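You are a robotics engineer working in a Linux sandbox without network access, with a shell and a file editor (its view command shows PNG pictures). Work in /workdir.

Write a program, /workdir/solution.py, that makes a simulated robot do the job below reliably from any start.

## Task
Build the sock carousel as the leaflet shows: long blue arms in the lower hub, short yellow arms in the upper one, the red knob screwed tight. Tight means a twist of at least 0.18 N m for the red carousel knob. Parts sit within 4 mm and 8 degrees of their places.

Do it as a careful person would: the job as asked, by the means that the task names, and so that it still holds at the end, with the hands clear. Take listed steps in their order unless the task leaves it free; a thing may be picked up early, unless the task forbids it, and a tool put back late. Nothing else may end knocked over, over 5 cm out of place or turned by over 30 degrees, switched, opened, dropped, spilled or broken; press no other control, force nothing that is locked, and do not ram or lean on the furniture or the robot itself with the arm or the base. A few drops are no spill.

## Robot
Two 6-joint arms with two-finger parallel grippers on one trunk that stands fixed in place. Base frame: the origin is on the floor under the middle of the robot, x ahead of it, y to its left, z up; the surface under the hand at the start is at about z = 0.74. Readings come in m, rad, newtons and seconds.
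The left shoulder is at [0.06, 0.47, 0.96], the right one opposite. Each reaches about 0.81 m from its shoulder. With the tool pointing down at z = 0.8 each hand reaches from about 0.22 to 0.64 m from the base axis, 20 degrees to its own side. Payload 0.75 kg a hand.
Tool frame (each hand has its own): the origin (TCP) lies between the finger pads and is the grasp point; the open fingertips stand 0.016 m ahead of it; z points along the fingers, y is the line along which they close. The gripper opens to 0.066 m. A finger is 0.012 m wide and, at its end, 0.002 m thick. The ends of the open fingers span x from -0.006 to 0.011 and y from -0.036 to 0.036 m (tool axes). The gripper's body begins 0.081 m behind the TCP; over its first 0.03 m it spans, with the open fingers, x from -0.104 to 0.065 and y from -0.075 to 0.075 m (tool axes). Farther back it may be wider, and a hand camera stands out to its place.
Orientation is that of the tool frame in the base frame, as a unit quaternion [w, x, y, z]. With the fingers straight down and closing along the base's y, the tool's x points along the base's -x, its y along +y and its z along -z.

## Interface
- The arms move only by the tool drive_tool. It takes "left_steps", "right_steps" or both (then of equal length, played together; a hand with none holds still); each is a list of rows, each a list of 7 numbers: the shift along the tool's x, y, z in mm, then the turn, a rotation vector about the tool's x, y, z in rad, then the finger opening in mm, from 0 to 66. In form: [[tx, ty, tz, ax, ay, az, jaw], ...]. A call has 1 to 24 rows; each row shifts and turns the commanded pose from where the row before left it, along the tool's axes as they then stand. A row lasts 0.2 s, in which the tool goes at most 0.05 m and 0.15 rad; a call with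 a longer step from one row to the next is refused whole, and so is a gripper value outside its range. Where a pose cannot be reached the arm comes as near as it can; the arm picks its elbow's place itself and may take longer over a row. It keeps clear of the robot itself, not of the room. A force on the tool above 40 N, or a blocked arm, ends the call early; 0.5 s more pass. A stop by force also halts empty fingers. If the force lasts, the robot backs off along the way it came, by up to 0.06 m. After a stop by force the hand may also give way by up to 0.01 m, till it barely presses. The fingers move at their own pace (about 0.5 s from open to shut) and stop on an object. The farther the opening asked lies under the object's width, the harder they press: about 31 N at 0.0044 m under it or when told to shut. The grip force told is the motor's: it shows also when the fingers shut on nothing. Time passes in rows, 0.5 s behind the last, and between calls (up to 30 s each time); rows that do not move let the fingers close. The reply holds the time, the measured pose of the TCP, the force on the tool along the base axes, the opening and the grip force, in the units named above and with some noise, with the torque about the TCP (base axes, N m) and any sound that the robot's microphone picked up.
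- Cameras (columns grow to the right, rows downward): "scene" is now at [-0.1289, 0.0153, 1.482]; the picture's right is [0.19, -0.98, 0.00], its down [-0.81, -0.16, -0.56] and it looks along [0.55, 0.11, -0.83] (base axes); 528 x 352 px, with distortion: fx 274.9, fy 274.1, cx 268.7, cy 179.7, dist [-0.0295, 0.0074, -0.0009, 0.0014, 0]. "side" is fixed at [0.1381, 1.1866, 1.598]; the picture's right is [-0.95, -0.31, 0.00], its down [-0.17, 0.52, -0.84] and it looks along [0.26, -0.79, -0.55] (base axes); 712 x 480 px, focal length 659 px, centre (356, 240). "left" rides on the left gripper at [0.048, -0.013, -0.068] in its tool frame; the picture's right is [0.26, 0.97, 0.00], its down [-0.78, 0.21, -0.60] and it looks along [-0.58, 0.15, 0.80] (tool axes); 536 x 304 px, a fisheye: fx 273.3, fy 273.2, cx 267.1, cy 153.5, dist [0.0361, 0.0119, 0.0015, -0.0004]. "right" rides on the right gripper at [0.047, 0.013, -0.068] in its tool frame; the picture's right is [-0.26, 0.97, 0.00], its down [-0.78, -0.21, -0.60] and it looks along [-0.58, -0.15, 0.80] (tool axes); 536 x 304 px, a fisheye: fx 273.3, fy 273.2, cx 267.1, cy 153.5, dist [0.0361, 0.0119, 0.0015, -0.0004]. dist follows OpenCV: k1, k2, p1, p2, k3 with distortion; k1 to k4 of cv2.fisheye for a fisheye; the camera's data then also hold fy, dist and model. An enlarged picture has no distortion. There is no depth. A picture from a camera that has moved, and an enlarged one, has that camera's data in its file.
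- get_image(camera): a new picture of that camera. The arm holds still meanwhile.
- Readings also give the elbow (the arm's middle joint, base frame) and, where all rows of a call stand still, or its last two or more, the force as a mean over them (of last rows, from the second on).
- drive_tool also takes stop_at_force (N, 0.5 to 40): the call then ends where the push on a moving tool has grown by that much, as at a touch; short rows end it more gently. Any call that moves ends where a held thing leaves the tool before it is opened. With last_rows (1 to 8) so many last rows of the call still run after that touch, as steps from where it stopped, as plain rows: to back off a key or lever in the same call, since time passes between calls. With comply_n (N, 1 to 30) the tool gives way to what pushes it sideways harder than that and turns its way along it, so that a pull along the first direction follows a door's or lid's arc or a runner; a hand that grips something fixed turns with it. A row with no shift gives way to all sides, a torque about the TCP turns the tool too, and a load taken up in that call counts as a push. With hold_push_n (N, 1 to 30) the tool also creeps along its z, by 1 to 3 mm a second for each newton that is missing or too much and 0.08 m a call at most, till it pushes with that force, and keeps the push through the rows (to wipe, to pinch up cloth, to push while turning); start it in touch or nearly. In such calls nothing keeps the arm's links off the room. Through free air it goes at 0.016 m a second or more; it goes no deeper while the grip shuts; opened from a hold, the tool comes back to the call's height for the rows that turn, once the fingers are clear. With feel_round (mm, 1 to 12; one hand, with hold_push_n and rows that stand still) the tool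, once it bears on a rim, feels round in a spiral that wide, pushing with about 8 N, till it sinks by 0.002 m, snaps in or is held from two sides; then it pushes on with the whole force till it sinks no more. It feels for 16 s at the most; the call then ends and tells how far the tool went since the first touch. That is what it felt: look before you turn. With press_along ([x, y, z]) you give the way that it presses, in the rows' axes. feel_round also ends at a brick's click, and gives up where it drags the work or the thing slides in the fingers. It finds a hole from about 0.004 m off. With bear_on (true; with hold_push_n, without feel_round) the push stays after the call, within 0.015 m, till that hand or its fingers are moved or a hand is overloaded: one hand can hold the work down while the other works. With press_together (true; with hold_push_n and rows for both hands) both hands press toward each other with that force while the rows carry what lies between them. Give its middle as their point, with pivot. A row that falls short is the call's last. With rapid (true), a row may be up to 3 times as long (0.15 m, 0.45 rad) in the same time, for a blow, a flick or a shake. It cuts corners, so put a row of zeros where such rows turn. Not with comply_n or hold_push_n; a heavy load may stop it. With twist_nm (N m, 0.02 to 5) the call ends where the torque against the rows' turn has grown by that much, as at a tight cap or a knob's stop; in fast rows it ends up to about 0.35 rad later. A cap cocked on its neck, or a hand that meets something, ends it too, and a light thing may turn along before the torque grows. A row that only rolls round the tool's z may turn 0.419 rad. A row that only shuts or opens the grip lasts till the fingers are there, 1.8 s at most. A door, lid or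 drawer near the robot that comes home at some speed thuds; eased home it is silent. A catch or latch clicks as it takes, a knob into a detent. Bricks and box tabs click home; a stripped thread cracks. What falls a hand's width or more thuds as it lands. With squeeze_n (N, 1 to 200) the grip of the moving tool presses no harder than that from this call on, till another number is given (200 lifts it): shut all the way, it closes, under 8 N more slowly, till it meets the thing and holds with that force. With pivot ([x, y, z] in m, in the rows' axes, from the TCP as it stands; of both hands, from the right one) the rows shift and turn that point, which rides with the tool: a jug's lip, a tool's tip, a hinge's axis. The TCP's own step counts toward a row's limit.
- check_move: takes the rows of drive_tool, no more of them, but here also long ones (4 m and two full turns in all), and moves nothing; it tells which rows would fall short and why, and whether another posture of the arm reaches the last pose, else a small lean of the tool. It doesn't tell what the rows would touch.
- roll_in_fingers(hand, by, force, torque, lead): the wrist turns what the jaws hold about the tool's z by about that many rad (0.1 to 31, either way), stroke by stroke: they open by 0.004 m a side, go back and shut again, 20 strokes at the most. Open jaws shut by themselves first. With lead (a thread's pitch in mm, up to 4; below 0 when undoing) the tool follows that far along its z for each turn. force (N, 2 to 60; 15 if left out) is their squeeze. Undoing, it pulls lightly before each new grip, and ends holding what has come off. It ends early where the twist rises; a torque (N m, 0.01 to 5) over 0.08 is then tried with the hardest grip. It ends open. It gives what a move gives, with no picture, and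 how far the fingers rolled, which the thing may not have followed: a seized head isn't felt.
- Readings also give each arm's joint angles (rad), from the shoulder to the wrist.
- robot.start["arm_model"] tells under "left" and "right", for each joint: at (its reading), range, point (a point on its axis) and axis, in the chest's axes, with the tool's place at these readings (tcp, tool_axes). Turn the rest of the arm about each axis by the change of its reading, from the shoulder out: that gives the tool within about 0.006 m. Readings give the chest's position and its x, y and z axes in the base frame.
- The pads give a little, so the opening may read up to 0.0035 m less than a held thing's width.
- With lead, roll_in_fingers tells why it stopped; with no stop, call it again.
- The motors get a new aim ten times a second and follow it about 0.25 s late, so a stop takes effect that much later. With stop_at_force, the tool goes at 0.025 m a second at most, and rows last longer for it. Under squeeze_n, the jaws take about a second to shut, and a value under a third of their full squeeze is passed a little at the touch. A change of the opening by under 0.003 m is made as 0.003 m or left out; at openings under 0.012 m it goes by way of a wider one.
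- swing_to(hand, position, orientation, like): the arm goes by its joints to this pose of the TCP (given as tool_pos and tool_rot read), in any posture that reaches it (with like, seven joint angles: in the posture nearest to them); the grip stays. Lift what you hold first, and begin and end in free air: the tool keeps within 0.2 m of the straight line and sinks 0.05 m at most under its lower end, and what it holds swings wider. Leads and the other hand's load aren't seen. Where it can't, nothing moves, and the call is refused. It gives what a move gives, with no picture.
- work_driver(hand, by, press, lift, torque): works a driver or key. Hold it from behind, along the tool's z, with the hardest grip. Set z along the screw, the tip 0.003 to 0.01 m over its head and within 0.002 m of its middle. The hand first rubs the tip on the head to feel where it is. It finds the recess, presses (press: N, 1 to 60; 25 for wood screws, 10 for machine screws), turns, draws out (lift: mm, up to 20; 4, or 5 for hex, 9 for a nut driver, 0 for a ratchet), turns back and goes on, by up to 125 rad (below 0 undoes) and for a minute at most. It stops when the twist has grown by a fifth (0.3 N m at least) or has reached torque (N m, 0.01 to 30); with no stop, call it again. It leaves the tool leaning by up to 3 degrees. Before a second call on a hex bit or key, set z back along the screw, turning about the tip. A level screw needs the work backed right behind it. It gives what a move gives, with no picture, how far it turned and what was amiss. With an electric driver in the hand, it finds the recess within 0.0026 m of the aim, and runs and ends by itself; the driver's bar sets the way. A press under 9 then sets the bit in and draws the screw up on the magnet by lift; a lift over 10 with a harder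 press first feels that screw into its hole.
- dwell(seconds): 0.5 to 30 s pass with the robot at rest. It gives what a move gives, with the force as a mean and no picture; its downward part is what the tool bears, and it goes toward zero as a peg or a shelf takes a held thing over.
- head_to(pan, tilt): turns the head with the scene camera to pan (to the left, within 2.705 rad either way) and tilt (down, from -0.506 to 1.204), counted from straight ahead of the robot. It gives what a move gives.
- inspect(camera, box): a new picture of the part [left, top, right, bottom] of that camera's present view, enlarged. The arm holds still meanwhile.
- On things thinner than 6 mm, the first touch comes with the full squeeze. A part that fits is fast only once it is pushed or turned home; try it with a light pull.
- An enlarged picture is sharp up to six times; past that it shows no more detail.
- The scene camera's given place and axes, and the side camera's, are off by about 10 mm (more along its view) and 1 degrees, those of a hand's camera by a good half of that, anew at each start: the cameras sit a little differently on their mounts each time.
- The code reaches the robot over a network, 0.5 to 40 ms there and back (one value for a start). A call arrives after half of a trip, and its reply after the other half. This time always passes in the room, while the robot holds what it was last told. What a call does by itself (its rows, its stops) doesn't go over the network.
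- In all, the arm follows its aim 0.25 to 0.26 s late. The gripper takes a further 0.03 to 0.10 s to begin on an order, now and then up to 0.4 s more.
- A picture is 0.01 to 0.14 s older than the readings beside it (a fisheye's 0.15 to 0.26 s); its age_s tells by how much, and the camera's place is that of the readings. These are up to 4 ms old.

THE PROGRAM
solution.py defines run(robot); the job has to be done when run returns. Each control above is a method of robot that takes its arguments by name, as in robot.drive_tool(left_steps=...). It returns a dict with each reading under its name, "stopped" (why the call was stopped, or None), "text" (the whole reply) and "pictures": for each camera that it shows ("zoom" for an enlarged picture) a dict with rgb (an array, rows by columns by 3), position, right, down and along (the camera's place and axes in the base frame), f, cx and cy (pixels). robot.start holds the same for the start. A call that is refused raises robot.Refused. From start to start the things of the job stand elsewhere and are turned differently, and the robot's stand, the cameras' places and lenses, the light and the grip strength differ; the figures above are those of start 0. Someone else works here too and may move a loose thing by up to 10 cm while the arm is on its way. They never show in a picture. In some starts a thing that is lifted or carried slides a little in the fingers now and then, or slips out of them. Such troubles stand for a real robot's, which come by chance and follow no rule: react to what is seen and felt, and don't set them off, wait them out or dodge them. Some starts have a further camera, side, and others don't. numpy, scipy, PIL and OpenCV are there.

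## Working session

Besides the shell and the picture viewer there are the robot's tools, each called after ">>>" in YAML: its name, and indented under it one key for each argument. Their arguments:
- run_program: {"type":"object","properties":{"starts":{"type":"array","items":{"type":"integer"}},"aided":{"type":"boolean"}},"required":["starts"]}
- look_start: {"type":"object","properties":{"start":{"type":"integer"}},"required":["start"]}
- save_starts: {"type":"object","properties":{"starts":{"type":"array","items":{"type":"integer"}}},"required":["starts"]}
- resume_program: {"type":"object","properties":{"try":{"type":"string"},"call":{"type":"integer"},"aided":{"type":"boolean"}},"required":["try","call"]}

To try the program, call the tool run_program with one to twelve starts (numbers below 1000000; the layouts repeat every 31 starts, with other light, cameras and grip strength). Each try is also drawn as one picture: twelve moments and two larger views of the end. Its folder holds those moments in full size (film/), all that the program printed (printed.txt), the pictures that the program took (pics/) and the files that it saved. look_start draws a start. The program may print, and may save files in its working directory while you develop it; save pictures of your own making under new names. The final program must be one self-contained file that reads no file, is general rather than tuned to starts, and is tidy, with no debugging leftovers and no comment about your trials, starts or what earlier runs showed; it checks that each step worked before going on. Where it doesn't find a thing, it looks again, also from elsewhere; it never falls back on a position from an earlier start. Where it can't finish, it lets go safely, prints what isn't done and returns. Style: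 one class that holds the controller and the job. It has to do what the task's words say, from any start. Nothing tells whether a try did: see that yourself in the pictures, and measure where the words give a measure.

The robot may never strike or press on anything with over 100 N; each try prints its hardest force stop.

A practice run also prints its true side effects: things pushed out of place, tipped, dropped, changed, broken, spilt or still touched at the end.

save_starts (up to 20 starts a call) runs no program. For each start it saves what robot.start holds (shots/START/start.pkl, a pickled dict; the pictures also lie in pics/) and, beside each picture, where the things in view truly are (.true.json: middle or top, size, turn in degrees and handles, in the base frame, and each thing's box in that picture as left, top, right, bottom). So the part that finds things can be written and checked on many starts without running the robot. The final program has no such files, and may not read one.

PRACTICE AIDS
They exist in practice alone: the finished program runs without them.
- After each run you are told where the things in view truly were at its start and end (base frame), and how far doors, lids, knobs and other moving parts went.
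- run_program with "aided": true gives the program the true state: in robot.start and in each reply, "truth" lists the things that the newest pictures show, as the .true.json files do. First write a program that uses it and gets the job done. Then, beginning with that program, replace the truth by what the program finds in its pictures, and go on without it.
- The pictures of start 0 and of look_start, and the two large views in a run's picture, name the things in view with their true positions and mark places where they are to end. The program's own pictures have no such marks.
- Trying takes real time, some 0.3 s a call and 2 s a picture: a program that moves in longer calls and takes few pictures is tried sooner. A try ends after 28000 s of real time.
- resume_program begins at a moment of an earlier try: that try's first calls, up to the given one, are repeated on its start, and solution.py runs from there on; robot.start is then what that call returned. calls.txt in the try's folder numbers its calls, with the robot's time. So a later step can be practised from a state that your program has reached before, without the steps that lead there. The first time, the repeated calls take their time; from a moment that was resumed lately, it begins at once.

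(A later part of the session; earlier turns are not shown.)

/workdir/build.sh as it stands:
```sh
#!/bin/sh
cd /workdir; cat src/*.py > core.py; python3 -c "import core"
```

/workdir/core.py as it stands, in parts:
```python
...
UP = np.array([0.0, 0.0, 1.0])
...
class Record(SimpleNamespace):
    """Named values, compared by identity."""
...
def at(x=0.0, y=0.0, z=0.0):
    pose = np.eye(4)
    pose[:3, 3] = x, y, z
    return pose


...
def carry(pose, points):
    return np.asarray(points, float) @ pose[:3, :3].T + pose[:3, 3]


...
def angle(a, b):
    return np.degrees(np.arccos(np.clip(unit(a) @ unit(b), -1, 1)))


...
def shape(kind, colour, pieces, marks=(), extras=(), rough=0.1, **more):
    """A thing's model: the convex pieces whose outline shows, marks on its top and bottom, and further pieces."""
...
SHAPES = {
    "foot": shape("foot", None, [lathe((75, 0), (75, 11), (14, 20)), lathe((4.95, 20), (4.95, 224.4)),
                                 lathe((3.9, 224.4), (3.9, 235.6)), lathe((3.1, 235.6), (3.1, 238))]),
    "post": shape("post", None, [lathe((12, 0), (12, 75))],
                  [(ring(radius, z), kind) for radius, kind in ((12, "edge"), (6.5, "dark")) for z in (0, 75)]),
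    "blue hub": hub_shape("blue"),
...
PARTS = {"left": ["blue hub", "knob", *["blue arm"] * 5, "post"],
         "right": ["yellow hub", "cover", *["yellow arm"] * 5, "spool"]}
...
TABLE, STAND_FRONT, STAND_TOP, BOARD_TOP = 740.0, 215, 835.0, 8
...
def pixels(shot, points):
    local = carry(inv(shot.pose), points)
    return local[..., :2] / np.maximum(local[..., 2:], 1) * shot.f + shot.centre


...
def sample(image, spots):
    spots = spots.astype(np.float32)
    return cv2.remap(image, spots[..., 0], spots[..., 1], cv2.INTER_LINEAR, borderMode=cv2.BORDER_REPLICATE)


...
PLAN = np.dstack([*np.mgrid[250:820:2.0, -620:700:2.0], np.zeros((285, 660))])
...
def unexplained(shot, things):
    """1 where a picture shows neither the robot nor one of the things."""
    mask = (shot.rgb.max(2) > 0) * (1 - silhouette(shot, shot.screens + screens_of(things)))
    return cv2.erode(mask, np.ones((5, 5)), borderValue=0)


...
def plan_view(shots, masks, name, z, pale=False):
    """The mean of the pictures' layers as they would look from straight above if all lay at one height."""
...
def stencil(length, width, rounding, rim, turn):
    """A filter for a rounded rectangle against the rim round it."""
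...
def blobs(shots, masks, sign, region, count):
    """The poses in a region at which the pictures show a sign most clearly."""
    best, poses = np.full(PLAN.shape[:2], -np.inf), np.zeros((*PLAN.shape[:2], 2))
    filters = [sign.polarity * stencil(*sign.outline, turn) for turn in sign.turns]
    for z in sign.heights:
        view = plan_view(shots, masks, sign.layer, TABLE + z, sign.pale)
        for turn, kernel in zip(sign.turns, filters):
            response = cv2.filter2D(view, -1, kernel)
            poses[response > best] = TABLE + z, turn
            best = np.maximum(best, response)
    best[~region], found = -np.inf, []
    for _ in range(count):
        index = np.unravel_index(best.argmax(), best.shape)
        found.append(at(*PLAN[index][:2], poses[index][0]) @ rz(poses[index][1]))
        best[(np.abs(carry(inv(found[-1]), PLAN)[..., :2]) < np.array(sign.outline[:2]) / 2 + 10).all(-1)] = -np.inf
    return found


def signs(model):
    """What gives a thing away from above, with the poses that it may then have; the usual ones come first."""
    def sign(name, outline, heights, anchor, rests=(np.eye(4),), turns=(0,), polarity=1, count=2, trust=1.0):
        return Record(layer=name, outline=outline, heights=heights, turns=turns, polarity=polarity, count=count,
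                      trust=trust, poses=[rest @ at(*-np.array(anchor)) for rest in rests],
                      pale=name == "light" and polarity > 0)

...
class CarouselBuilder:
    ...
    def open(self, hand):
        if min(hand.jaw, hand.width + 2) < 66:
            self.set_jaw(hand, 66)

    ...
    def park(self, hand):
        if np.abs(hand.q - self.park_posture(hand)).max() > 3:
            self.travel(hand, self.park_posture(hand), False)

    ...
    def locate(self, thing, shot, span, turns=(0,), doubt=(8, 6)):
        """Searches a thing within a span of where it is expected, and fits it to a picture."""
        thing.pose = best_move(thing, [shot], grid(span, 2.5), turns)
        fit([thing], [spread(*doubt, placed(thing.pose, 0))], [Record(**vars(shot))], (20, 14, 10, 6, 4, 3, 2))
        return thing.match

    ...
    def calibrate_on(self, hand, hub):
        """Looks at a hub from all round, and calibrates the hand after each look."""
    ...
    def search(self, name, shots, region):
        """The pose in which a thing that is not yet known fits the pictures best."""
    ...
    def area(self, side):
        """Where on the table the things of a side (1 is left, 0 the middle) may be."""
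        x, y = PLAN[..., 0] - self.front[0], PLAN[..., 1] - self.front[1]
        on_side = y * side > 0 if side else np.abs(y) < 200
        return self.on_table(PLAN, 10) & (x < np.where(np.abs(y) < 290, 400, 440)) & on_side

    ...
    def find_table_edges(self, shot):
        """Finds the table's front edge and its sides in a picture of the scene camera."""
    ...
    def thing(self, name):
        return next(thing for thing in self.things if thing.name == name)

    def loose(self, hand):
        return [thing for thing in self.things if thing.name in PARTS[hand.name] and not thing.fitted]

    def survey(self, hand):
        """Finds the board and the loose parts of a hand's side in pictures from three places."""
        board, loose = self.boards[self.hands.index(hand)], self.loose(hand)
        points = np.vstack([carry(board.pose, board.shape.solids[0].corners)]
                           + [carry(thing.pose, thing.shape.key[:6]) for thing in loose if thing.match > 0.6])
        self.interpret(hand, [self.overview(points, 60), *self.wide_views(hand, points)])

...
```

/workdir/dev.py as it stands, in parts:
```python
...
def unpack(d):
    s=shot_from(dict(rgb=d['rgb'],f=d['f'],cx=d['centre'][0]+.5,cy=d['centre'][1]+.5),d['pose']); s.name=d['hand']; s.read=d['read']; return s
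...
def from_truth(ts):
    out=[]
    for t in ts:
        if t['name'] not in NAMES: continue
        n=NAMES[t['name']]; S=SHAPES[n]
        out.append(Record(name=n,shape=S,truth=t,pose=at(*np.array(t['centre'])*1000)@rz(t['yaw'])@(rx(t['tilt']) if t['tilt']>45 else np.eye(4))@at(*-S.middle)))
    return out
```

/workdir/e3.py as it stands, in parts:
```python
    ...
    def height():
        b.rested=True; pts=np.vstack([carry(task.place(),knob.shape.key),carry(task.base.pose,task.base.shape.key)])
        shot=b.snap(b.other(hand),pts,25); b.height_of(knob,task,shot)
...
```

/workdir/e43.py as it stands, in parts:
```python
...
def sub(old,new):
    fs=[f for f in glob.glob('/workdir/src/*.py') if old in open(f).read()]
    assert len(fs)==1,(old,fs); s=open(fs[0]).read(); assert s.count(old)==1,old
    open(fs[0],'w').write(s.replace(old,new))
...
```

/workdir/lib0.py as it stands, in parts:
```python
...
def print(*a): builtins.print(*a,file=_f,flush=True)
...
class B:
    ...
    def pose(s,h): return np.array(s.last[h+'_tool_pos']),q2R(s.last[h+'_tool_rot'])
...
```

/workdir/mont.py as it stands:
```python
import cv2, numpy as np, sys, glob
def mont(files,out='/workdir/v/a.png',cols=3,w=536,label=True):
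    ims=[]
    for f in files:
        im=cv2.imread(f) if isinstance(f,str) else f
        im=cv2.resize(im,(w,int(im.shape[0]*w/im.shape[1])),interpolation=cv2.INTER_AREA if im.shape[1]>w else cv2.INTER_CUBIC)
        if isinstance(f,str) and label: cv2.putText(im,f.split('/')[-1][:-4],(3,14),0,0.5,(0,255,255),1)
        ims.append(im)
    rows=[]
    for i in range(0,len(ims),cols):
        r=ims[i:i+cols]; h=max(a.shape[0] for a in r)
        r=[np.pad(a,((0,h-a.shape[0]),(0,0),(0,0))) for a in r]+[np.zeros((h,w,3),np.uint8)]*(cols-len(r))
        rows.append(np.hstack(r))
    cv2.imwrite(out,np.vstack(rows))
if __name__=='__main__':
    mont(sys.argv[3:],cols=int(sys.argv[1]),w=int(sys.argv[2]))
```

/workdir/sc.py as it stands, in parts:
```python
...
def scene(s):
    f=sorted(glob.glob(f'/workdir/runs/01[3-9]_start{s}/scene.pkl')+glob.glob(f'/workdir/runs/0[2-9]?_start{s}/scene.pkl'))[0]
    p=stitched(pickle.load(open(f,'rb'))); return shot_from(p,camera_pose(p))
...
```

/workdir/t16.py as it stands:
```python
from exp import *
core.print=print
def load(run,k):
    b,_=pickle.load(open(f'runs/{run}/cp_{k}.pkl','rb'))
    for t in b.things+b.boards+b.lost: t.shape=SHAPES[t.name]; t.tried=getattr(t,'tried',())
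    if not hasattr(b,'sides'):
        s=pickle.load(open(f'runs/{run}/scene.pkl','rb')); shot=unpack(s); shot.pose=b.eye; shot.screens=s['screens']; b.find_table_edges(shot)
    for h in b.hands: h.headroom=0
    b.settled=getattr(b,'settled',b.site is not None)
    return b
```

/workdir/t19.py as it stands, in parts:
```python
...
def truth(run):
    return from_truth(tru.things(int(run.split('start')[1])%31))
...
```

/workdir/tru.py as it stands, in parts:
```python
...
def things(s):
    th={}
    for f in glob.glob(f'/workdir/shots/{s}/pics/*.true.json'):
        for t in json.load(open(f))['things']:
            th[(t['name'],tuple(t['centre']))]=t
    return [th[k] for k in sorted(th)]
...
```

```bash
cd /workdir; cat y1.py; echo ------; cat y4.py; echo -----; cat src/90_job.py; sed -n 1,83p src/50_looking.py; ls runs/034_start106 runs/033_start106 | head -80
```

```text
from t16 import *
import json
def pic(f):
    j=json.load(open(f+'.json')); j['rgb']=cv2.imread(f+'.png')[...,::-1]; return j
d='runs/033_start106/pics/'
b=load('027_start75',0); b.things=[]; b.boards=[]; b.sag=0
b.eye=camera_pose(pic(d+'008_scene'))
shot=shot_from(stitched([pic(d+'%03d_zoom'%k) for k in range(9,15)]),b.eye); shot.screens=pickle.load(open('runs/027_start75/scene.pkl','rb'))['screens']; shot.doubt=(1,0.05)
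pickle.dump(pack(shot)|dict(screens=shot.screens),open('runs/033_start106/scene.pkl','wb'))
b.front=np.array([300.0,0,TABLE]); b.sides=np.array([-580.0,580])
b.boards=[b.search(h.name+' board',[shot],b.area(h.side)) for h in b.hands]; b.find_table_edges(shot); print(b.front,b.sides)
b.things=[b.search('foot',[shot],b.area(0))]
for n in PARTS['left']: b.things.append(b.search(n,[shot],b.area(1))); t=b.things[-1]; print(n,carry(t.pose,t.shape.middle).round(),'%.2f tilt %.0f'%(t.match,angle(t.pose[:3,2],UP)))
post=carry(at(335,516,740),SHAPES['post'].points)
for k in 18,21,26,30,34,39:
    tool=camera_pose(pic(d+'%03d_zoom'%k))@inv(b.left.nominal); print(k,tool[:3,3].round(),'room to post %.0f'%room_round(hand_bodies(66),carry(inv(tool),post),200))
------
from t16 import *
import glob,tru
mode=sys.argv[1]
for run in '027_start22 029_start82 030_start84 030_start92 032_start100 032_start101 030_start80 030_start113 030_start89 030_start91 027_start75 027_start49 032_start99'.split():
    b=load(run,0); T=from_truth(tru.things(int(run.split('start')[1])%31)); out=[]
    for hand,name in zip(b.hands,('post','spool')):
        shots=[]
        for s in pickle.load(open(f'runs/{run}/survey_{hand.name}.pkl','rb'))[1:]: shots.append(unpack(s)); shots[-1].screens=s['screens']
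        known,boards=b.things,b.boards
        b.things=[t for t in known if t.name!=name] if mode=='same' else []
        t0=time.process_time(); region=b.area(hand.side)
        if mode=='bare': b.boards=[]
        f=b.search(name,shots,region); b.things,b.boards=known,boards
        u=next(u for u in T if u.name==name)
        out.append('%s e%.0f t%.0f m%.2f'%(name,norm(carry(f.pose,f.shape.middle)-np.array(u.truth['centre'])*1000),angle(f.pose[:3,2],UP),f.match))
    print(mode,run[4:],*out,flush=True)
-----

    # ------------------------------------------------------------------------ the job

    def empty_hands(self):
        """Gets both hands empty, open and parked."""
        self.sag = self.left.headroom = self.right.headroom = 0
        for hand in self.hands:
            self.swing(hand, hand.q)
        for hand in self.hands:
            shared = hand.held and hand.held in (self.foot, self.other(hand).held)
            if shared or not hand.held and self.room(hand, hand.q, self.obstacles(hand)) < 10:
                self.let_go(hand)
        for hand in self.hands:
            if hand.held:
                if hand.held.task:
                    self.lift_clear(hand)
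                hand.held.task = None
                self.put_down(hand)
        for hand in self.hands:
            self.park(hand)
            self.open(hand)

    def recover(self):
        """Tidies up after a setback, and finds what was lost or has moved."""
        self.empty_hands()
        if self.foot and self.foot.fitted:
            self.find_foot(7)
            for board in self.boards:
                self.find_board(board)
            for hub in self.stack():
                if hub.arms:
                    self.find_turn(self.left, hub)
        while self.lost:
            self.find_again(self.lost[0])
        if self.site is not None:
            self.set_foot()

    def persist(self, step, *arguments):
        """Does a step; after a setback it tidies up and tries again, each time with more varied choices."""
        for attempt in range(ATTEMPTS):
            self.daring = 5 * attempt
            try:
                if attempt:
                    self.recover()
                return step(*arguments)
            except self.troubles as trouble:
                print("Setback: %s." % trouble)
        raise RuntimeError("too many setbacks")

    def prepare(self):
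        """Calibrates the hands and cameras, and finds all things."""
        for hand in self.hands:
            self.swing(hand, hand.q)
        for hand in self.hands:
            self.park(hand)
        shot = self.first_look()
        for hand in self.hands:
            # The white part of a side is tall and shows faintly: while it is in doubt, the hand stays above its height.
            white = next(part for part in self.loose(hand) if not part.shape.colour)
            hand.headroom = 0 if white.match > 0.6 and white.pose[2, 2] > 0.9 else 70
        self.calibrate_all(shot)
        for hand, hub in zip(self.hands, ("blue hub", "yellow hub")):
            self.survey(hand)
            if hand.headroom:
                hand.headroom = 0
                self.calibrate_on(hand, self.thing(hub))
            self.park(hand)
        self.foot.fitted = True

    def steps(self):
        """The job's steps in the leaflet's order: what each is called, its method and its arguments."""
        yield "finding the parts", self.prepare
        yield "setting the foot", self.set_foot
        for name in "post", "blue hub", "spool", "yellow hub":
            yield "the " + name, self.add_round, name
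            for count in range(1, 6) if name.endswith("hub") else ():
                yield "arm %d of the %s" % (count, name), self.add_arm, name, count
        yield "the cover", self.add_round, "cover"
        yield "setting the knob on the rod", self.set_knob
        yield "lining the arms up", self.line_up
        yield "screwing the knob on", self.run_knob_down
        yield "tightening the knob", self.tighten_knob

    def stand_clear(self):
        """Sets down what the hands hold, and takes them away."""
        for attempt in range(3):
            self.daring = 10 * attempt
            try:
                return self.empty_hands()
            except self.troubles as trouble:
                print("Setback: %s." % trouble)

    def build(self):
        """Does the job, or tells what is left of it, and ends with the hands clear."""
        steps = list(self.steps())
        try:
            while steps:
                self.persist(*steps[0][1:])
                steps.pop(0)
        except self.troubles:
            print("Not done: %s." % ", ".join(step[0] for step in steps))
        self.stand_clear()


def run(robot):
    CarouselBuilder(robot).build()

    # ------------------------------------------------------------------------ looking

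    def screens(self, *hands):
        """The robot's hands and forearms, which hide things from the cameras."""
        found = []
        for hand in hands or self.hands:
            found += [(pose, piece, None) for pose, piece in zip(finger_poses(hand.pose, hand.width), FINGERS)]
            found += [(hand.pose, piece, None) for piece in HAND_BODY[:3]]
            found.append((links(hand, hand.q)[1], FOREARM, None))
        return found

    def enlarged(self, camera, spots, most):
        """One picture, put together from enlarged ones, that holds the given directions."""
        lens = self.robot.start["pictures"][camera]
        boxes = boxes_over(spots * lens["f"] + (lens["cx"], lens["cy"]), np.array(lens["rgb"].shape[1::-1]), most,
                           1.5 if camera == "scene" else 1)
        self.rest()
        return stitched([self.robot.inspect(camera=camera, box=box)["pictures"]["zoom"] for box in boxes])

    def snap(self, hand, points, margin=12, most=300):
        """An enlarged picture from a hand's camera that holds the points."""
        self.rest()
        pose = hand.pose @ hand.mount
        local = (carry(inv(pose), points)[:, None] + ring(margin, 0, 8)).reshape(-1, 3)
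        aside = norm(local[:, :2], axis=1, keepdims=True)
        spots = local[:, :2] / aside * np.minimum(np.arctan2(aside, local[:, 2:]), 0.9)
        shot = shot_from(self.enlarged(hand.name, spots, most), pose)
        shot.hand, shot.read, shot.screens, shot.points = hand, hand.read, self.screens(), points
        return shot

    def overview(self, points, margin=15):
        """An enlarged picture from the scene camera that holds the points."""
        local = (carry(inv(self.eye), points)[:, None] + ring(margin, 0, 8)).reshape(-1, 3)
        shot = shot_from(self.enlarged("scene", local[:, :2] / local[:, 2:], 85), self.eye)
        shot.screens, shot.doubt = self.screens(), (1.0, 0.05)
        return shot

    def viewpoint(self, hand, points, span, bearing, rise, roll=None, extra=np.zeros((0, 3)), screens=(), unlike=()):
        """A free posture from which the hand's camera sees points from about a bearing and an elevation."""
        cloud, target = np.vstack([self.obstacles(hand), extra]), (points.min(0) + points.max(0)) / 2
        sight, options = unit(hand.mount[:3, :3] @ (0, -0.17, 1)), []
        held = swing_onto(sight, UP) @ at(*-hand.mount[:3, 3])
        for turn, tilt, far in itertools.product(range(-80, 81, 20), (0, -12, 12, -25), (1, 1.3)):
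            view = at(*target) @ rz(bearing + turn) @ ry(-90 - min(rise + tilt, 90)) @ at(z=-span * far)
            cost = abs(turn) * np.cos(np.radians(rise)) + abs(tilt) + 40 * (far - 1)
            cost += sum(4 * max(55 - angle(view[:3, 2], target - shot.pose[:3, 3]), 0) for shot in unlike)
            for spin in range(-180, 180, 24):
                q = inverse(hand, view @ rz(spin) @ held, 8)
                if q is not None:
                    effort = np.abs(q - hand.q).max() / 6 if roll is None else abs(q[5] - roll)
                    options.append((cost + effort + abs(q[3]) / 6, q))
        best, least = None, np.inf
        for cost, q in sorted(options, key=lambda option: option[0]):
            if cost > least:
                break
            cost += 150 * self.hidden(hand, q, points, screens)
            if cost < least and self.room(hand, q, cloud) > 25:
                best, least = q, cost
        return best

    def hidden(self, hand, q, points, screens=()):
        """The share of points that a hand's camera would not see from a posture."""
        tool = forward(hand, q)
        camera = tool @ hand.mount
        fingers = [(pose, piece, None) for pose, piece in zip(finger_poses(tool, hand.jaw - 4), FINGERS)]
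        local = carry(inv(camera), points)
        outside = np.abs(local[:, 1]) > 0.55 * local[:, 2]
        return (covered(camera[:3, 3], points, [*fingers, *screens]) | outside).mean()

    def look(self, hand, points, span, bearing, rise, margin=12, most=300, **options):
        """Takes a hand's camera to see points; gives its picture, or None where it cannot get to."""
        q = self.viewpoint(hand, points, span, bearing, rise, **options)
        if q is None:
            return None
        self.travel(hand, q)
        return self.snap(hand, points, margin, most)

    def locate(self, thing, shot, span, turns=(0,), doubt=(8, 6)):
        """Searches a thing within a span of where it is expected, and fits it to a picture."""
        thing.pose = best_move(thing, [shot], grid(span, 2.5), turns)
        fit([thing], [spread(*doubt, placed(thing.pose, 0))], [Record(**vars(shot))], (20, 14, 10, 6, 4, 3, 2))
        return thing.match
runs/033_start106:
calls.txt
film
film.png
pics
printed.txt
scene.pkl
solution.py

runs/034_start106:
002_hub.jpg
003_hub.jpg
004_hub.jpg
005_hub.jpg
006_hub.jpg
007_hub.jpg
008_foot.jpg
009_foot.jpg
010_hub.jpg
011_hub.jpg
012_hub.jpg
013_hub.jpg
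014_hub.jpg
015_hub.jpg
016_foot.jpg
017_foot.jpg
019_hub.jpg
020_hub.jpg
021_hub.jpg
022_hub.jpg
023_hub.jpg
024_hub.jpg
025_foot.jpg
026_foot.jpg
027_hub.jpg
028_hub.jpg
029_hub.jpg
030_hub.jpg
031_hub.jpg
032_hub.jpg
033_foot.jpg
034_foot.jpg
035_survey.jpg
036_survey.jpg
037_survey.jpg
038_hub.jpg
039_hub.jpg
040_hub.jpg
041_hub.jpg
042_hub.jpg
043_hub.jpg
044_survey.jpg
045_survey.jpg
046_survey.jpg
calls.txt
cp_0.pkl
film
film.png
log.txt
pics
printed.txt
scene.pkl
solution.py
start.pkl
survey_left.pkl
survey_right.pkl
```

```bash
cd /workdir; cat > y5.py <<'E'
from t16 import *
b=load('034_start106',0)
def get(f):
    s=pickle.load(open(f,'rb')); out=[]
    for x in (s if isinstance(s,list) else [s]): out.append(unpack(x)); out[-1].screens=x['screens']
    return out
b.things=[t for t in b.things if t.name!='post']
print(b.front,b.sides,SHAPES['post'].height)
for f in 'runs/033_start106/scene.pkl','runs/034_start106/scene.pkl','runs/034_start106/survey_left.pkl':
    shots=get(f)[:1]; masks=[unexplained(s,b.things) for s in shots]
    sg=signs(SHAPES['post'])[0]
    print(f,[tuple(p[:3,3].round()) for p in blobs(shots,masks,sg,b.area(1),10)])
    t=Record(name='post',shape=SHAPES['post'],pose=at(335,516,740))
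    sp=pixels(shots[0],carry(t.pose,[(0,0,0),(0,0,SHAPES['post'].height)])); print(sp.round(),shots[0].size,sample(masks[0],sp[None]))
    print(b.locate(t,shots[0],30),t.pose[:3,3].round())
    x,y=sp.mean(0).astype(int); im=shots[0].rgb[max(y-150,0):y+150,max(x-150,0):x+150]
    cv2.imwrite('v/p%d.png'%len(f),cv2.resize(np.ascontiguousarray(im[...,::-1]),(450,450)))
E
time python y5.py; python mont.py 3 450 v/p3*.png
```

```text
[296.   139.37 740.  ] [-476.    759.37] 75.0
runs/033_start106/scene.pkl [(np.float64(412.0), np.float64(480.0), np.float64(823.0)), (np.float64(396.0), np.float64(486.0), np.float64(823.0)), (np.float64(500.0), np.float64(330.0), np.float64(823.0)), (np.float64(392.0), np.float64(506.0), np.float64(815.0)), (np.float64(374.0), np.float64(248.0), np.float64(815.0)), (np.float64(502.0), np.float64(364.0), np.float64(823.0)), (np.float64(336.0), np.float64(544.0), np.float64(815.0)), (np.float64(526.0), np.float64(368.0), np.float64(815.0)), (np.float64(510.0), np.float64(408.0), np.float64(815.0)), (np.float64(476.0), np.float64(340.0), np.float64(815.0))]
[[279. 430.]
 [240. 385.]] [1498  591] [[1. 1.]]Traceback (most recent call last):
  File "/workdir/y5.py", line 15, in <module>
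    print(b.locate(t,shots[0],30),t.pose[:3,3].round())
          ~~~~~~~~^^^^^^^^^^^^^^^
  File "/workdir/exp.py", line 18, in locate
    p=thing.pose; m=super().locate(thing,shots,*a,**k); shots=[shots]; log(' locate',shots[0].n,thing.shape.kind,'%.2f %d'%(m,thing.score),thing.pose[:3,3],gap(p,thing.pose)*D); self.save([thing],shots,thing.shape.kind); return m
                                                                                     ^^^^^^^^^^
AttributeError: 'Record' object has no attribute 'n'

real	0m2.501s
user	0m2.388s
sys	0m0.152s
[ WARN:0@0.011] global loadsave.cpp:275 findDecoder imread_('v/p3*.png'): can't open/read file: check file path/integrity
Traceback (most recent call last):
  File "/workdir/mont.py", line 16, in <module>
    mont(sys.argv[3:],cols=int(sys.argv[1]),w=int(sys.argv[2]))
    ~~~~^^^^^^^^^^^^^^^^^^^^^^^^^^^^^^^^^^^^^^^^^^^^^^^^^^^^^^^
  File "/workdir/mont.py", line 6, in mont
    im=cv2.resize(im,(w,int(im.shape[0]*w/im.shape[1])),interpolation=cv2.INTER_AREA if im.shape[1]>w else cv2.INTER_CUBIC)
                            ^^^^^^^^
AttributeError: 'NoneType' object has no attribute 'shape'
```

View /workdir/v/a.png

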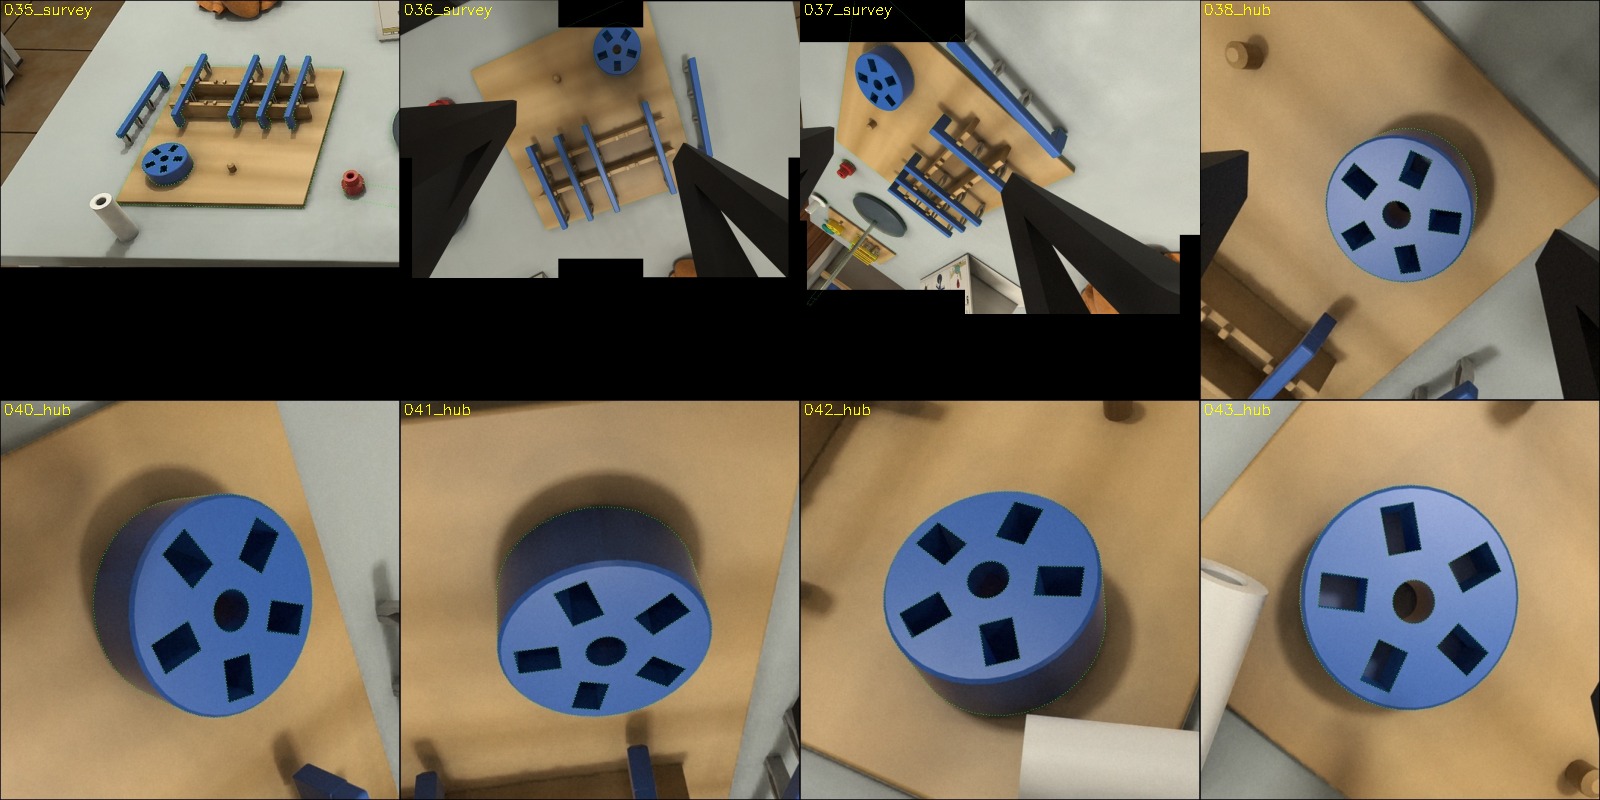

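```bash
cd /workdir; cat > y5.py <<'E'
from t16 import *
b=load('034_start106',0)
def get(f):
    s=pickle.load(open(f,'rb')); out=[]
    for x in (s if isinstance(s,list) else [s]): out.append(unpack(x)); out[-1].screens=x['screens']
    return out
b.things=[t for t in b.things if t.name!='post']
for k,f in enumerate(['runs/033_start106/scene.pkl','runs/034_start106/scene.pkl','runs/034_start106/survey_left.pkl']):
    shots=get(f)[:1]; masks=[unexplained(s,b.things if k==2 else []) for s in shots]
    sg=signs(SHAPES['post'])[0]
    bl=blobs(shots,masks,sg,b.area(1),12)
    print(f,[p[:3,3].round().astype(int).tolist() for p in bl])
    view=plan_view(shots,masks,'white',815); r=cv2.filter2D(view,-1,-stencil(10,10,5,5,0))
    print([round(float(r[int((p[0,3]-250)/2),int((p[1,3]+620)/2)]),2) for p in bl])
    im=np.uint8(np.clip(128+view*200,0,255))[0:150,450:620]
    cv2.imwrite('v/q%d.png'%k,cv2.resize(im,None,fx=3,fy=3))
E
time python y5.py; python mont.py 3 510 v/q?.png; grep -n "def layer" -A28 src/30_vision.py
```

```text
runs/033_start106/scene.pkl [[406, 500, 823], [412, 480, 823], [386, 500, 823], [374, 248, 815], [380, 480, 823], [396, 468, 823], [336, 544, 815], [396, 484, 823], [384, 398, 815], [686, 498, 823], [690, 212, 823], [532, 538, 815]]
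[-0.25, -0.25, -0.21, 0.86, -0.16, -0.12, 0.73, -0.4, 0.55, 0.04, 0.02, 0.48]
runs/034_start106/scene.pkl [[406, 500, 823], [412, 480, 823], [374, 248, 815], [386, 500, 823], [380, 480, 823], [396, 468, 823], [396, 484, 823], [336, 544, 815], [686, 498, 823], [384, 398, 815], [532, 538, 815], [690, 212, 823]]
[-0.25, -0.26, 0.89, -0.22, -0.16, -0.12, -0.41, 0.7, 0.01, 0.5, 0.5, 0.02]
runs/034_start106/survey_left.pkl [[506, 330, 815], [496, 364, 823], [500, 294, 823], [502, 444, 823], [454, 324, 823], [470, 334, 823], [476, 302, 815], [476, 378, 815], [470, 448, 823], [684, 470, 815], [692, 416, 823], [376, 362, 815]]
[1.06, 0.27, 0.45, 0.52, 0.19, 0.28, 0.61, 0.61, 0.18, 0.54, 0.17, 0.53]
17:def layer(shot, name, blur=0):
18-    """How far each pixel has a colour (0 to 1), is "tinted", "light" or "white", or its log colour (None)."""
19-    if (name, blur) not in shot.layers:
20-        if blur:
21-            image = cv2.GaussianBlur(layer(shot, name), (0, 0), blur)
22-        elif name is None:
23-            image = shot.logs
24-        elif name == "light":
25-            image = shot.logs.mean(2)
26-        elif name == "white":
27-            image = shot.logs.min(2)
28-        elif name == "tinted":
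29-            image = np.clip((np.ptp(shot.logs, axis=2) - 0.35) / 0.2, 0, 1)
30-        else:
31-            warmth = cv2.blur(np.clip(shot.logs[..., 0] - shot.logs[..., 2], 0, 0.7), (int(0.15 * shot.f),) * 2)
32-            sides = [shot.logs @ np.float32((a, b - a, -b)) + c * warmth + offset for a, b, c, offset in COLOURS[name]]
33-            image = np.clip(np.min(sides, 0) / 0.5, 0, 1)
34-        shot.layers[name, blur] = image
35-    return shot.layers[name, blur]
36-
37-
38-def pixels(shot, points):
39-    local = carry(inv(shot.pose), points)
40-    return local[..., :2] / np.maximum(local[..., 2:], 1) * shot.f + shot.centre
41-
42-
43-def inside(shot, spots, margin=4):
44-    return ((spots > margin) & (spots < shot.size - 1 - margin)).all(-1)
45-
real	0m2.676s
user	0m2.641s
sys	0m0.129s
```

View /workdir/v/a.png

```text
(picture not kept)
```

```bash
cd /workdir; cat src/32_mosaic.py; cat > y6.py <<'E'
from t16 import *
import glob,tru,core
def get(f):
    s=pickle.load(open(f,'rb')); out=[]
    for x in (s if isinstance(s,list) else [s]): out.append(unpack(x)); out[-1].screens=x['screens']
    return out
fs=sorted(glob.glob('runs/0[23]*/scene.pkl'))[-34:]
b=load('034_start106',0)
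k=-stencil(10,10,5,5,0)
for f in fs:
    st=int(f.split('start')[1].split('/')[0]); T=from_truth(tru.things(st%31)); sh=get(f)[:1]
    sh[0].rgb=np.where(cv2.morphologyEx(np.uint8(sh[0].rgb.max(2)>0),cv2.MORPH_CLOSE,np.ones((15,15)))[...,None]>0,np.maximum(sh[0].rgb,1),0).astype(np.uint8)
    m=[unexplained(sh[0],[])]; out=[]
    for name,side in ('post',1),('spool',-1):
        u=next(u for u in T if u.name==name); c=np.array(u.truth['centre'])*1000
        vs=[plan_view(sh,m,'white',TABLE+SHAPES[name].height+z) for z in (0,8)]
        reg=(PLAN[...,0]>300)&(PLAN[...,0]<740)&(np.abs(PLAN[...,1]-c[1])<300)
        near=norm(PLAN[...,:2]-c[:2],axis=2)<40
        for clip in -9,-0.5,-0.35,-0.2:
            r=np.max([cv2.filter2D(np.maximum(v,clip),-1,k) for v in vs],0)
            out.append('%.2f'%(r[near].max()/r[reg&~near].max()))
        out.append('|')
    print(f[5:-10],*out,flush=True)
E
time python y6.py
```

```text
def stitched(tiles):
    """One picture from enlarged parts of the same view."""
    f = np.mean([tile["f"] for tile in tiles])
    corners = np.array([(np.array([(0, 0), tile["rgb"].shape[1::-1]]) - (tile["cx"], tile["cy"])) * f / tile["f"]
                        for tile in tiles])
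    centre = -corners[:, 0].min(0)
    size = tuple((corners[:, 1].max(0) + centre).astype(int).tolist())
    total = np.zeros((size[1], size[0], 4), np.float32)
    for tile in tiles:
        scale, (rows, columns, _) = f / tile["f"], tile["rgb"].shape
        shift = centre - 0.5 - scale * (np.array([tile["cx"], tile["cy"]]) - 0.5)
        weight = np.outer(np.bartlett(rows), np.bartlett(columns))[..., None]
        weighted = np.float32(np.dstack([tile["rgb"] * weight, weight]))
        part = cv2.warpAffine(weighted, np.c_[scale * np.eye(2), shift], size)
        both = (part[..., 3] > 0.005) & (total[..., 3] > 0.005)
        if both.sum() > 200:
            part[..., :3] *= (total[both, :3] / total[both, 3:]).mean(0) / (part[both, :3] / part[both, 3:]).mean(0)
        total += part
    return {**tiles[0], "rgb": total[..., :3] / (total[..., 3:] + 1e-9), "f": f, "cx": centre[0], "cy": centre[1]}
027_start75 0.68 1.65 1.70 1.70 | 0.71 1.66 1.87 2.15 |
028_start62 0.64 1.62 1.76 1.95 | 0.70 1.85 2.04 2.25 |
028_start63 0.74 1.72 1.72 1.77 | 0.77 1.97 2.11 2.19 |
028_start64 0.66 1.51 1.72 1.87 | 0.74 1.76 1.87 1.98 |
028_start68 0.61 1.92 1.75 1.80 | 0.72 1.79 1.93 2.06 |
028_start70 0.66 1.00 1.01 1.02 | 0.76 1.97 2.02 2.11 |
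028_start71 0.72 1.69 1.67 1.69 | 0.74 1.94 2.08 2.25 |
028_start73 0.63 1.53 1.53 1.57 | 0.61 1.63 1.90 1.93 |
028_start74 0.56 1.52 1.62 1.82 | 0.74 1.95 2.12 2.07 |
028_start76 0.73 0.99 0.98 0.99 | 0.72 0.97 0.96 0.97 |
029_start77 0.68 1.98 1.87 1.90 | 0.78 1.78 2.06 2.06 |
029_start78 0.75 1.61 1.70 1.90 | 0.73 1.87 2.14 2.34 |
029_start79 0.75 1.24 1.21 1.16 | 0.82 1.79 2.16 2.26 |
029_start81 0.44 1.16 1.28 1.43 | 0.70 1.65 1.76 1.93 |
029_start82 0.50 1.38 1.34 1.34 | 0.64 1.59 1.90 1.92 |
029_start83 0.74 1.94 1.84 1.98 | 0.78 1.82 1.98 2.00 |
029_start85 0.17 0.27 0.31 0.38 | 0.71 2.00 2.15 2.26 |
029_start87 0.70 1.84 1.70 1.86 | 0.64 1.76 1.81 1.99 |
029_start88 0.63 1.52 1.65 1.76 | 0.63 1.67 1.85 2.12 |
030_start113 0.68 1.74 1.87 2.09 | 0.72 1.84 1.97 2.20 |
030_start118 0.79 1.79 1.73 1.82 | 0.78 1.77 1.90 2.03 |
030_start80 0.00 0.01 0.01 0.01 | 0.69 1.79 1.90 2.07 |
030_start84 0.85 1.73 1.61 1.68 | 0.83 1.76 1.81 1.94 |
030_start86 0.65 1.62 1.71 1.74 | 0.75 1.96 2.06 2.00 |
030_start89 0.92 1.62 1.77 1.96 | 0.92 1.60 1.83 1.99 |
030_start90 0.68 1.64 1.60 1.66 | 0.66 1.72 1.91 2.18 |
030_start91 0.79 1.63 1.60 1.72 | 0.68 1.71 1.80 1.92 |
030_start92 0.73 1.67 1.75 1.92 | 0.74 1.70 2.02 2.07 |
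032_start100 0.63 1.64 1.97 1.79 | 0.73 1.74 1.93 2.09 |
032_start101 0.53 1.55 1.88 2.10 | 0.63 1.88 2.08 2.29 |
032_start99 0.62 1.65 1.68 1.78 | 0.81 1.75 1.94 1.72 |
033_start106 0.74 1.72 1.74 1.74 | 0.81 1.76 1.96 2.04 |
034_start101 0.53 1.55 1.89 2.14 | 0.63 1.90 2.10 2.32 |
034_start106 0.72 1.67 1.73 1.76 | 0.79 1.78 1.97 1.98 |
real	0m14.272s
user	0m14.213s
sys	0m0.301s
```

```bash
cd /workdir; grep -n "def shot_from" -A12 src/30_vision.py; cat > e50.py <<'E'
from e43 import sub
sub('''np.dstack([tile["rgb"] * weight, weight])''','''np.dstack([np.maximum(tile["rgb"], 2) * weight, weight])''')
sub('''    """One picture from enlarged parts of the same view."""''','''    """One picture from enlarged parts of the same view; it is black only where none of them reaches."""''')
sub('''        view = plan_view(shots, masks, sign.layer, TABLE + z, sign.pale)
''','''        view = np.maximum(plan_view(shots, masks, sign.layer, TABLE + z, sign.pale), sign.darkest)
''')
sub('''                      pale=name == "light" and polarity > 0)''','''                      pale=name == "light" and polarity > 0, darkest=np.float32(-0.3 if name == "white" else -np.inf))''')
sub('''            # The white part of a side is tall and shows faintly: while it is in doubt, the hand stays above its height.
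            white = next(part for part in self.loose(hand) if not part.shape.colour)
''','''            # The white part of a side is tall and shows faintly: while it is in doubt, the hand stays above its height.
            white = self.white_part(hand)
''')
sub('''            if hand.headroom:
                hand.headroom = 0
                self.calibrate_on(hand, self.thing(hub))
            self.park(hand)
''','''            if hand.headroom and self.white_part(hand).match > 0.6:
                hand.headroom = 0
                self.calibrate_on(hand, self.thing(hub))
            self.park(hand)
            hand.headroom = 0
''')
sub('''    def survey(self, hand):''','''    def white_part(self, hand):
        return next(part for part in self.loose(hand) if not part.shape.colour)

    def survey(self, hand):''')
E
python e50.py; ./build.sh; grep -n "^PARTS" -A4 core.py
cat > y7.py <<'E'
from t16 import *
import glob,tru
def get(f):
    s=pickle.load(open(f,'rb')); out=[]
    for x in (s if isinstance(s,list) else [s]):
        sh=unpack(x); sh.screens=x['screens']; out.append(sh)
        sh.rgb=np.where(cv2.morphologyEx(np.uint8(sh.rgb.max(2)>0),cv2.MORPH_CLOSE,np.ones((15,15)))[...,None]>0,np.maximum(sh.rgb,2),0).astype(np.uint8)
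    return out
for run in sys.argv[1:]:
    st=int(run.split('start')[1]); T=from_truth(tru.things(st%31)); b=load(run,0); out=[]
    known=b.things
    for hand,name in zip(b.hands,('post','spool')):
        u=next(u for u in T if u.name==name)
        b.things=[t for t in known if t.name!=name]
        for f in 'scene','survey_'+hand.name:
            g=b.search(name,get(f'runs/{run}/{f}.pkl'),b.area(hand.side))
            out.append('%s e%.0f t%.0f m%.2f |'%(name,norm(carry(g.pose,g.shape.middle)-np.array(u.truth['centre'])*1000),angle(g.pose[:3,2],UP),g.match))
    print(run[4:],*out,flush=True)
E
(time python y7.py 034_start106 028_start70 029_start79 029_start81 030_start80 032_start101 > o1.txt 2>&1) & python y7.py 028_start76 029_start85 029_start82 030_start84 028_start74 032_start100 >o2.txt 2>&1; wait; cat o1.txt o2.txt
```

```text
5:def shot_from(picture, pose):
6-    rgb = picture["rgb"].astype(np.float32)
7-    logs = np.log(cv2.GaussianBlur(rgb, (0, 0), 0.8) + 6)
8-    return Record(rgb=rgb, logs=logs, f=picture["f"], centre=np.array([picture["cx"], picture["cy"]]) - 0.5,
9-                  size=np.array(rgb.shape[1::-1]), pose=pose, layers={}, screens=[], doubt=(0.6, 0.15))
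10-
11-
12-def camera_pose(picture):
13-    axes = np.transpose([picture["right"], picture["down"], picture["along"]])
14-    return frame(np.array(picture["position"]) * 1000, Rotation.from_matrix(axes).as_matrix())
15-
16-
17-def layer(shot, name, blur=0):
307:PARTS = {"left": ["blue hub", "knob", *["blue arm"] * 5, "post"],
308-         "right": ["yellow hub", "cover", *["yellow arm"] * 5, "spool"]}
309-
310-FINGER = np.vstack([block((-4, 9), (0.5, 3), (16,)), block((-32, 32), (0.5, 26), (-60, -81))])
311-FINGERS = [solid(FINGER), solid(FINGER * (1, -1, 1))]
start106 post e30 t3 m0.81 | post e11 t4 m0.79 | spool e28 t0 m0.92 | spool e11 t1 m0.89 |
start70 post e50 t4 m0.89 | post e15 t1 m0.92 | spool e26 t0 m0.93 | spool e11 t1 m0.87 |
start79 post e33 t2 m0.96 | post e14 t0 m0.96 | spool e14 t1 m0.93 | spool e7 t1 m0.89 |
start81 post e28 t0 m0.71 | post e8 t1 m0.85 | spool e8 t0 m0.93 | spool e250 t110 m0.74 |
start80 post e18 t90 m0.93 | post e12 t89 m0.86 | spool e14 t0 m0.98 | spool e6 t1 m0.92 |
start101 post e3 t0 m1.00 | post e13 t1 m0.93 | spool e16 t1 m0.96 | spool e9 t0 m0.91 |
start76 post e193 t90 m0.64 | post e12 t0 m0.96 | spool e34 t1 m0.93 | spool e9 t0 m0.92 |
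start85 post e60 t3 m0.80 | post e14 t0 m0.93 | spool e23 t3 m0.94 | spool e5 t0 m0.88 |
start82 post e16 t3 m0.73 | post e8 t0 m0.74 | spool e9 t0 m1.00 | spool e10 t1 m0.85 |
start84 post e404 t94 m0.53 | post e4 t0 m0.96 | spool e17 t1 m0.97 | spool e5 t1 m0.92 |
start74 post e27 t0 m0.98 | post e4 t0 m0.94 | spool e15 t0 m0.97 | spool e4 t1 m0.90 |
start100 post e16 t0 m0.74 | post e8 t0 m0.88 | spool e16 t1 m0.95 | spool e4 t0 m0.88 |
real	0m18.606s
user	0m18.107s
sys	0m0.240s
```

```bash
cd /workdir; cat > y8.py <<'E'
from t16 import *
import glob,tru,core
old=sys.argv[1]=='old'
G=type(load('034_start106',0)).search.__globals__ if False else None
b=load('034_start106',0)
import inspect
fn=[c.__dict__['search'] for c in type(b).__mro__ if 'search' in c.__dict__][-1]
G=fn.__globals__; s0=G['signs']
def s1(m):
    f=s0(m)
    for s in f: s.darkest=np.float32(-np.inf)
    return f
if old: G['signs']=s1
def get(f):
    s=pickle.load(open(f,'rb')); out=[]
    for x in (s if isinstance(s,list) else [s]):
        sh=unpack(x); sh.screens=x['screens']; out.append(sh)
        if not old: sh.rgb=np.where(cv2.morphologyEx(np.uint8(sh.rgb.max(2)>0),cv2.MORPH_CLOSE,np.ones((15,15)))[...,None]>0,np.maximum(sh.rgb,2),0).astype(np.uint8)
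    return out
def say(g,T):
    u=next(u for u in T if u.name==g.name)
    return '%s e%.0f t%.0f m%.2f |'%(g.name,norm(carry(g.pose,g.shape.middle)-np.array(u.truth['centre'])*1000),angle(g.pose[:3,2],UP),g.match)
for run in sys.argv[2:]:
    st=int(run.split('start')[1]); T=from_truth(tru.things(st%31)); b=load(run,0); out=[]
    known=b.things
    for hand,name in zip(b.hands,('post','spool')):
        b.things=[t for t in known if t.name!=name]
        out.append(say(b.search(name,get(f'runs/{run}/survey_{hand.name}.pkl'),b.area(hand.side)),T))
    sh=get(f'runs/{run}/scene.pkl'); b.things=[]; b.boards=[]
    b.boards=[b.search(h.name+' board',sh,b.area(h.side)) for h in b.hands]; b.find_table_edges(sh[0])
    b.things=[b.search('foot',sh,b.area(0))]
    for h in b.hands:
        for n in PARTS[h.name]:
            b.things.append(b.search(n,sh,b.area(h.side)))
        out.append(say(b.things[-1],T))
    print(sys.argv[1],run[4:],*out,flush=True)
E
R="029_start81 028_start76 030_start84 029_start85 034_start106"
python y8.py old $R > o1.txt 2>&1 & python y8.py new $R >o2.txt 2>&1; wait; cat o1.txt o2.txt
```

```text
old start81 post e8 t0 m0.77 | spool e3 t1 m0.84 | post e379 t86 m0.36 | spool e141 t177 m0.86 |
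old start76 post e12 t0 m0.90 | spool e8 t1 m0.88 | post e34 t1 m0.97 | spool e20 t179 m0.76 |
old start84 post e2 t0 m0.91 | spool e5 t1 m0.87 | post e25 t0 m1.00 | spool e22 t102 m0.84 |
old start85 post e14 t0 m0.87 | spool e6 t0 m0.83 | post e47 t0 m1.00 | spool e21 t1 m0.91 |
old start106 post e378 t91 m0.38 | spool e11 t1 m0.87 | post e73 t90 m0.45 | spool e27 t1 m0.97 |
new start81 post e8 t1 m0.85 | spool e250 t110 m0.74 | post e27 t5 m0.75 | spool e8 t0 m0.93 |
new start76 post e12 t0 m0.96 | spool e9 t0 m0.92 | post e35 t0 m1.00 | spool e34 t1 m0.93 |
new start84 post e4 t0 m0.96 | spool e5 t1 m0.92 | post e25 t0 m0.98 | spool e17 t1 m0.97 |
new start85 post e14 t0 m0.93 | spool e5 t0 m0.88 | post e49 t4 m0.85 | spool e25 t1 m0.91 |
new start106 post e11 t4 m0.79 | spool e11 t1 m0.89 | post e30 t3 m0.81 | spool e28 t0 m0.92 |
```

```bash
cd /workdir; cat > e51.py <<'E'
from e43 import sub
sub('''polarity=1, count=2, trust=1.0):
        return Record(layer=name, outline=outline, heights=heights, turns=turns, polarity=polarity, count=count,
                      trust=trust, poses=[rest @ at(*-np.array(anchor)) for rest in rests],
                      pale=name == "light" and polarity > 0, darkest=np.float32(-0.3 if name == "white" else -np.inf))''',
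'''polarity=1, count=2, trust=1.0,
             darkest=-np.inf):
        return Record(layer=name, outline=outline, heights=heights, turns=turns, polarity=polarity, count=count,
                      trust=trust, poses=[rest @ at(*-np.array(anchor)) for rest in rests],
                      pale=name == "light" and polarity > 0, darkest=np.float32(darkest))''')
sub('''    found = [sign("white", (10, 10, 5, 5), model.height + np.array([0, 8]), model.height * UP, polarity=-1, count=3)]
''','''    found = [sign("white", (10, 10, 5, 5), model.height + np.array([0, 8]), model.height * UP, polarity=-1, count=3,
                  darkest=darkest) for darkest in (-0.3, -np.inf)]
''')
E
python e51.py; ./build.sh
python y7.py 029_start81 028_start76 030_start84 029_start85 034_start106 028_start62 028_start63 028_start64 028_start68 028_start71 028_start73 029_start77 029_start78 > o1.txt 2>&1 & python y7.py 029_start83 029_start87 029_start88 030_start113 030_start118 030_start80 030_start86 030_start89 030_start90 030_start91 030_start92 032_start99 027_start75 >o2.txt 2>&1; wait; cat o1.txt o2.txt
```

```text
start81 post e28 t0 m0.71 | post e8 t1 m0.85 | spool e8 t0 m0.93 | spool e250 t110 m0.74 |
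start76 post e193 t90 m0.64 | post e12 t0 m0.96 | spool e34 t1 m0.93 | spool e9 t0 m0.92 |
start84 post e99 t6 m0.66 | post e4 t0 m0.96 | spool e17 t1 m0.97 | spool e5 t1 m0.92 |
start85 post e60 t3 m0.80 | post e14 t0 m0.93 | spool e23 t3 m0.94 | spool e5 t0 m0.88 |
start106 post e30 t3 m0.81 | post e11 t4 m0.79 | spool e28 t0 m0.92 | spool e11 t1 m0.89 |
start62 post e10 t0 m0.98 | post e7 t0 m0.99 | spool e11 t1 m0.95 | spool e3 t0 m0.90 |
start63 post e67 t3 m0.62 | post e6 t0 m0.92 | spool e21 t2 m0.96 | spool e4 t0 m0.87 |
start64 post e17 t3 m0.91 | post e5 t0 m0.88 | spool e12 t0 m0.96 | spool e3 t1 m0.92 |
start68 post e15 t0 m1.00 | post e9 t0 m0.95 | spool e28 t2 m0.89 | spool e2 t1 m0.89 |
start71 post e18 t0 m0.93 | post e5 t2 m0.84 | spool e10 t0 m0.98 | spool e4 t1 m0.87 |
start73 post e14 t0 m0.98 | post e7 t0 m0.91 | spool e11 t0 m0.93 | spool e3 t1 m0.86 |
start77 post e15 t4 m1.00 | post e7 t0 m0.77 | spool e11 t0 m0.93 | spool e5 t1 m0.89 |
start78 post e14 t4 m0.92 | post e8 t0 m0.89 | spool e5 t0 m0.97 | spool e4 t0 m0.86 |
start83 post e7 t0 m0.94 | post e5 t0 m0.93 | spool e7 t1 m0.95 | spool e5 t1 m0.66 |
start87 post e371 t0 m0.60 | post e6 t0 m0.80 | spool e34 t0 m0.96 | spool e4 t0 m0.89 |
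start88 post e5 t0 m0.96 | post e7 t0 m0.93 | spool e15 t0 m0.95 | spool e6 t1 m0.90 |
start113 post e19 t0 m0.92 | post e8 t0 m0.91 | spool e14 t1 m0.94 | spool e10 t1 m0.90 |
start118 post e10 t5 m0.96 | post e8 t4 m0.95 | spool e9 t0 m0.93 | spool e5 t0 m0.91 |
start80 post e18 t90 m0.93 | post e12 t89 m0.86 | spool e14 t0 m0.98 | spool e6 t1 m0.92 |
start86 post e19 t3 m0.93 | post e10 t0 m0.91 | spool e22 t1 m0.94 | spool e8 t1 m0.92 |
start89 post e13 t0 m0.97 | post e9 t1 m0.95 | spool e12 t0 m0.94 | spool e59 t0 m0.92 |
start90 post e13 t4 m0.90 | post e9 t0 m0.92 | spool e12 t1 m0.95 | spool e9 t0 m0.93 |
start91 post e47 t90 m0.73 | post e19 t1 m0.90 | spool e11 t114 m0.77 | spool e12 t0 m0.93 |
start92 post e21 t0 m0.96 | post e10 t0 m0.93 | spool e20 t0 m0.98 | spool e10 t1 m0.89 |
start99 post e14 t0 m0.92 | post e12 t0 m0.91 | spool e16 t1 m0.92 | spool e3 t0 m0.86 |
start75 post e3 t3 m0.85 | post e29 t3 m0.89 | spool e5 t2 m0.92 | spool e10 t0 m0.91 |
```

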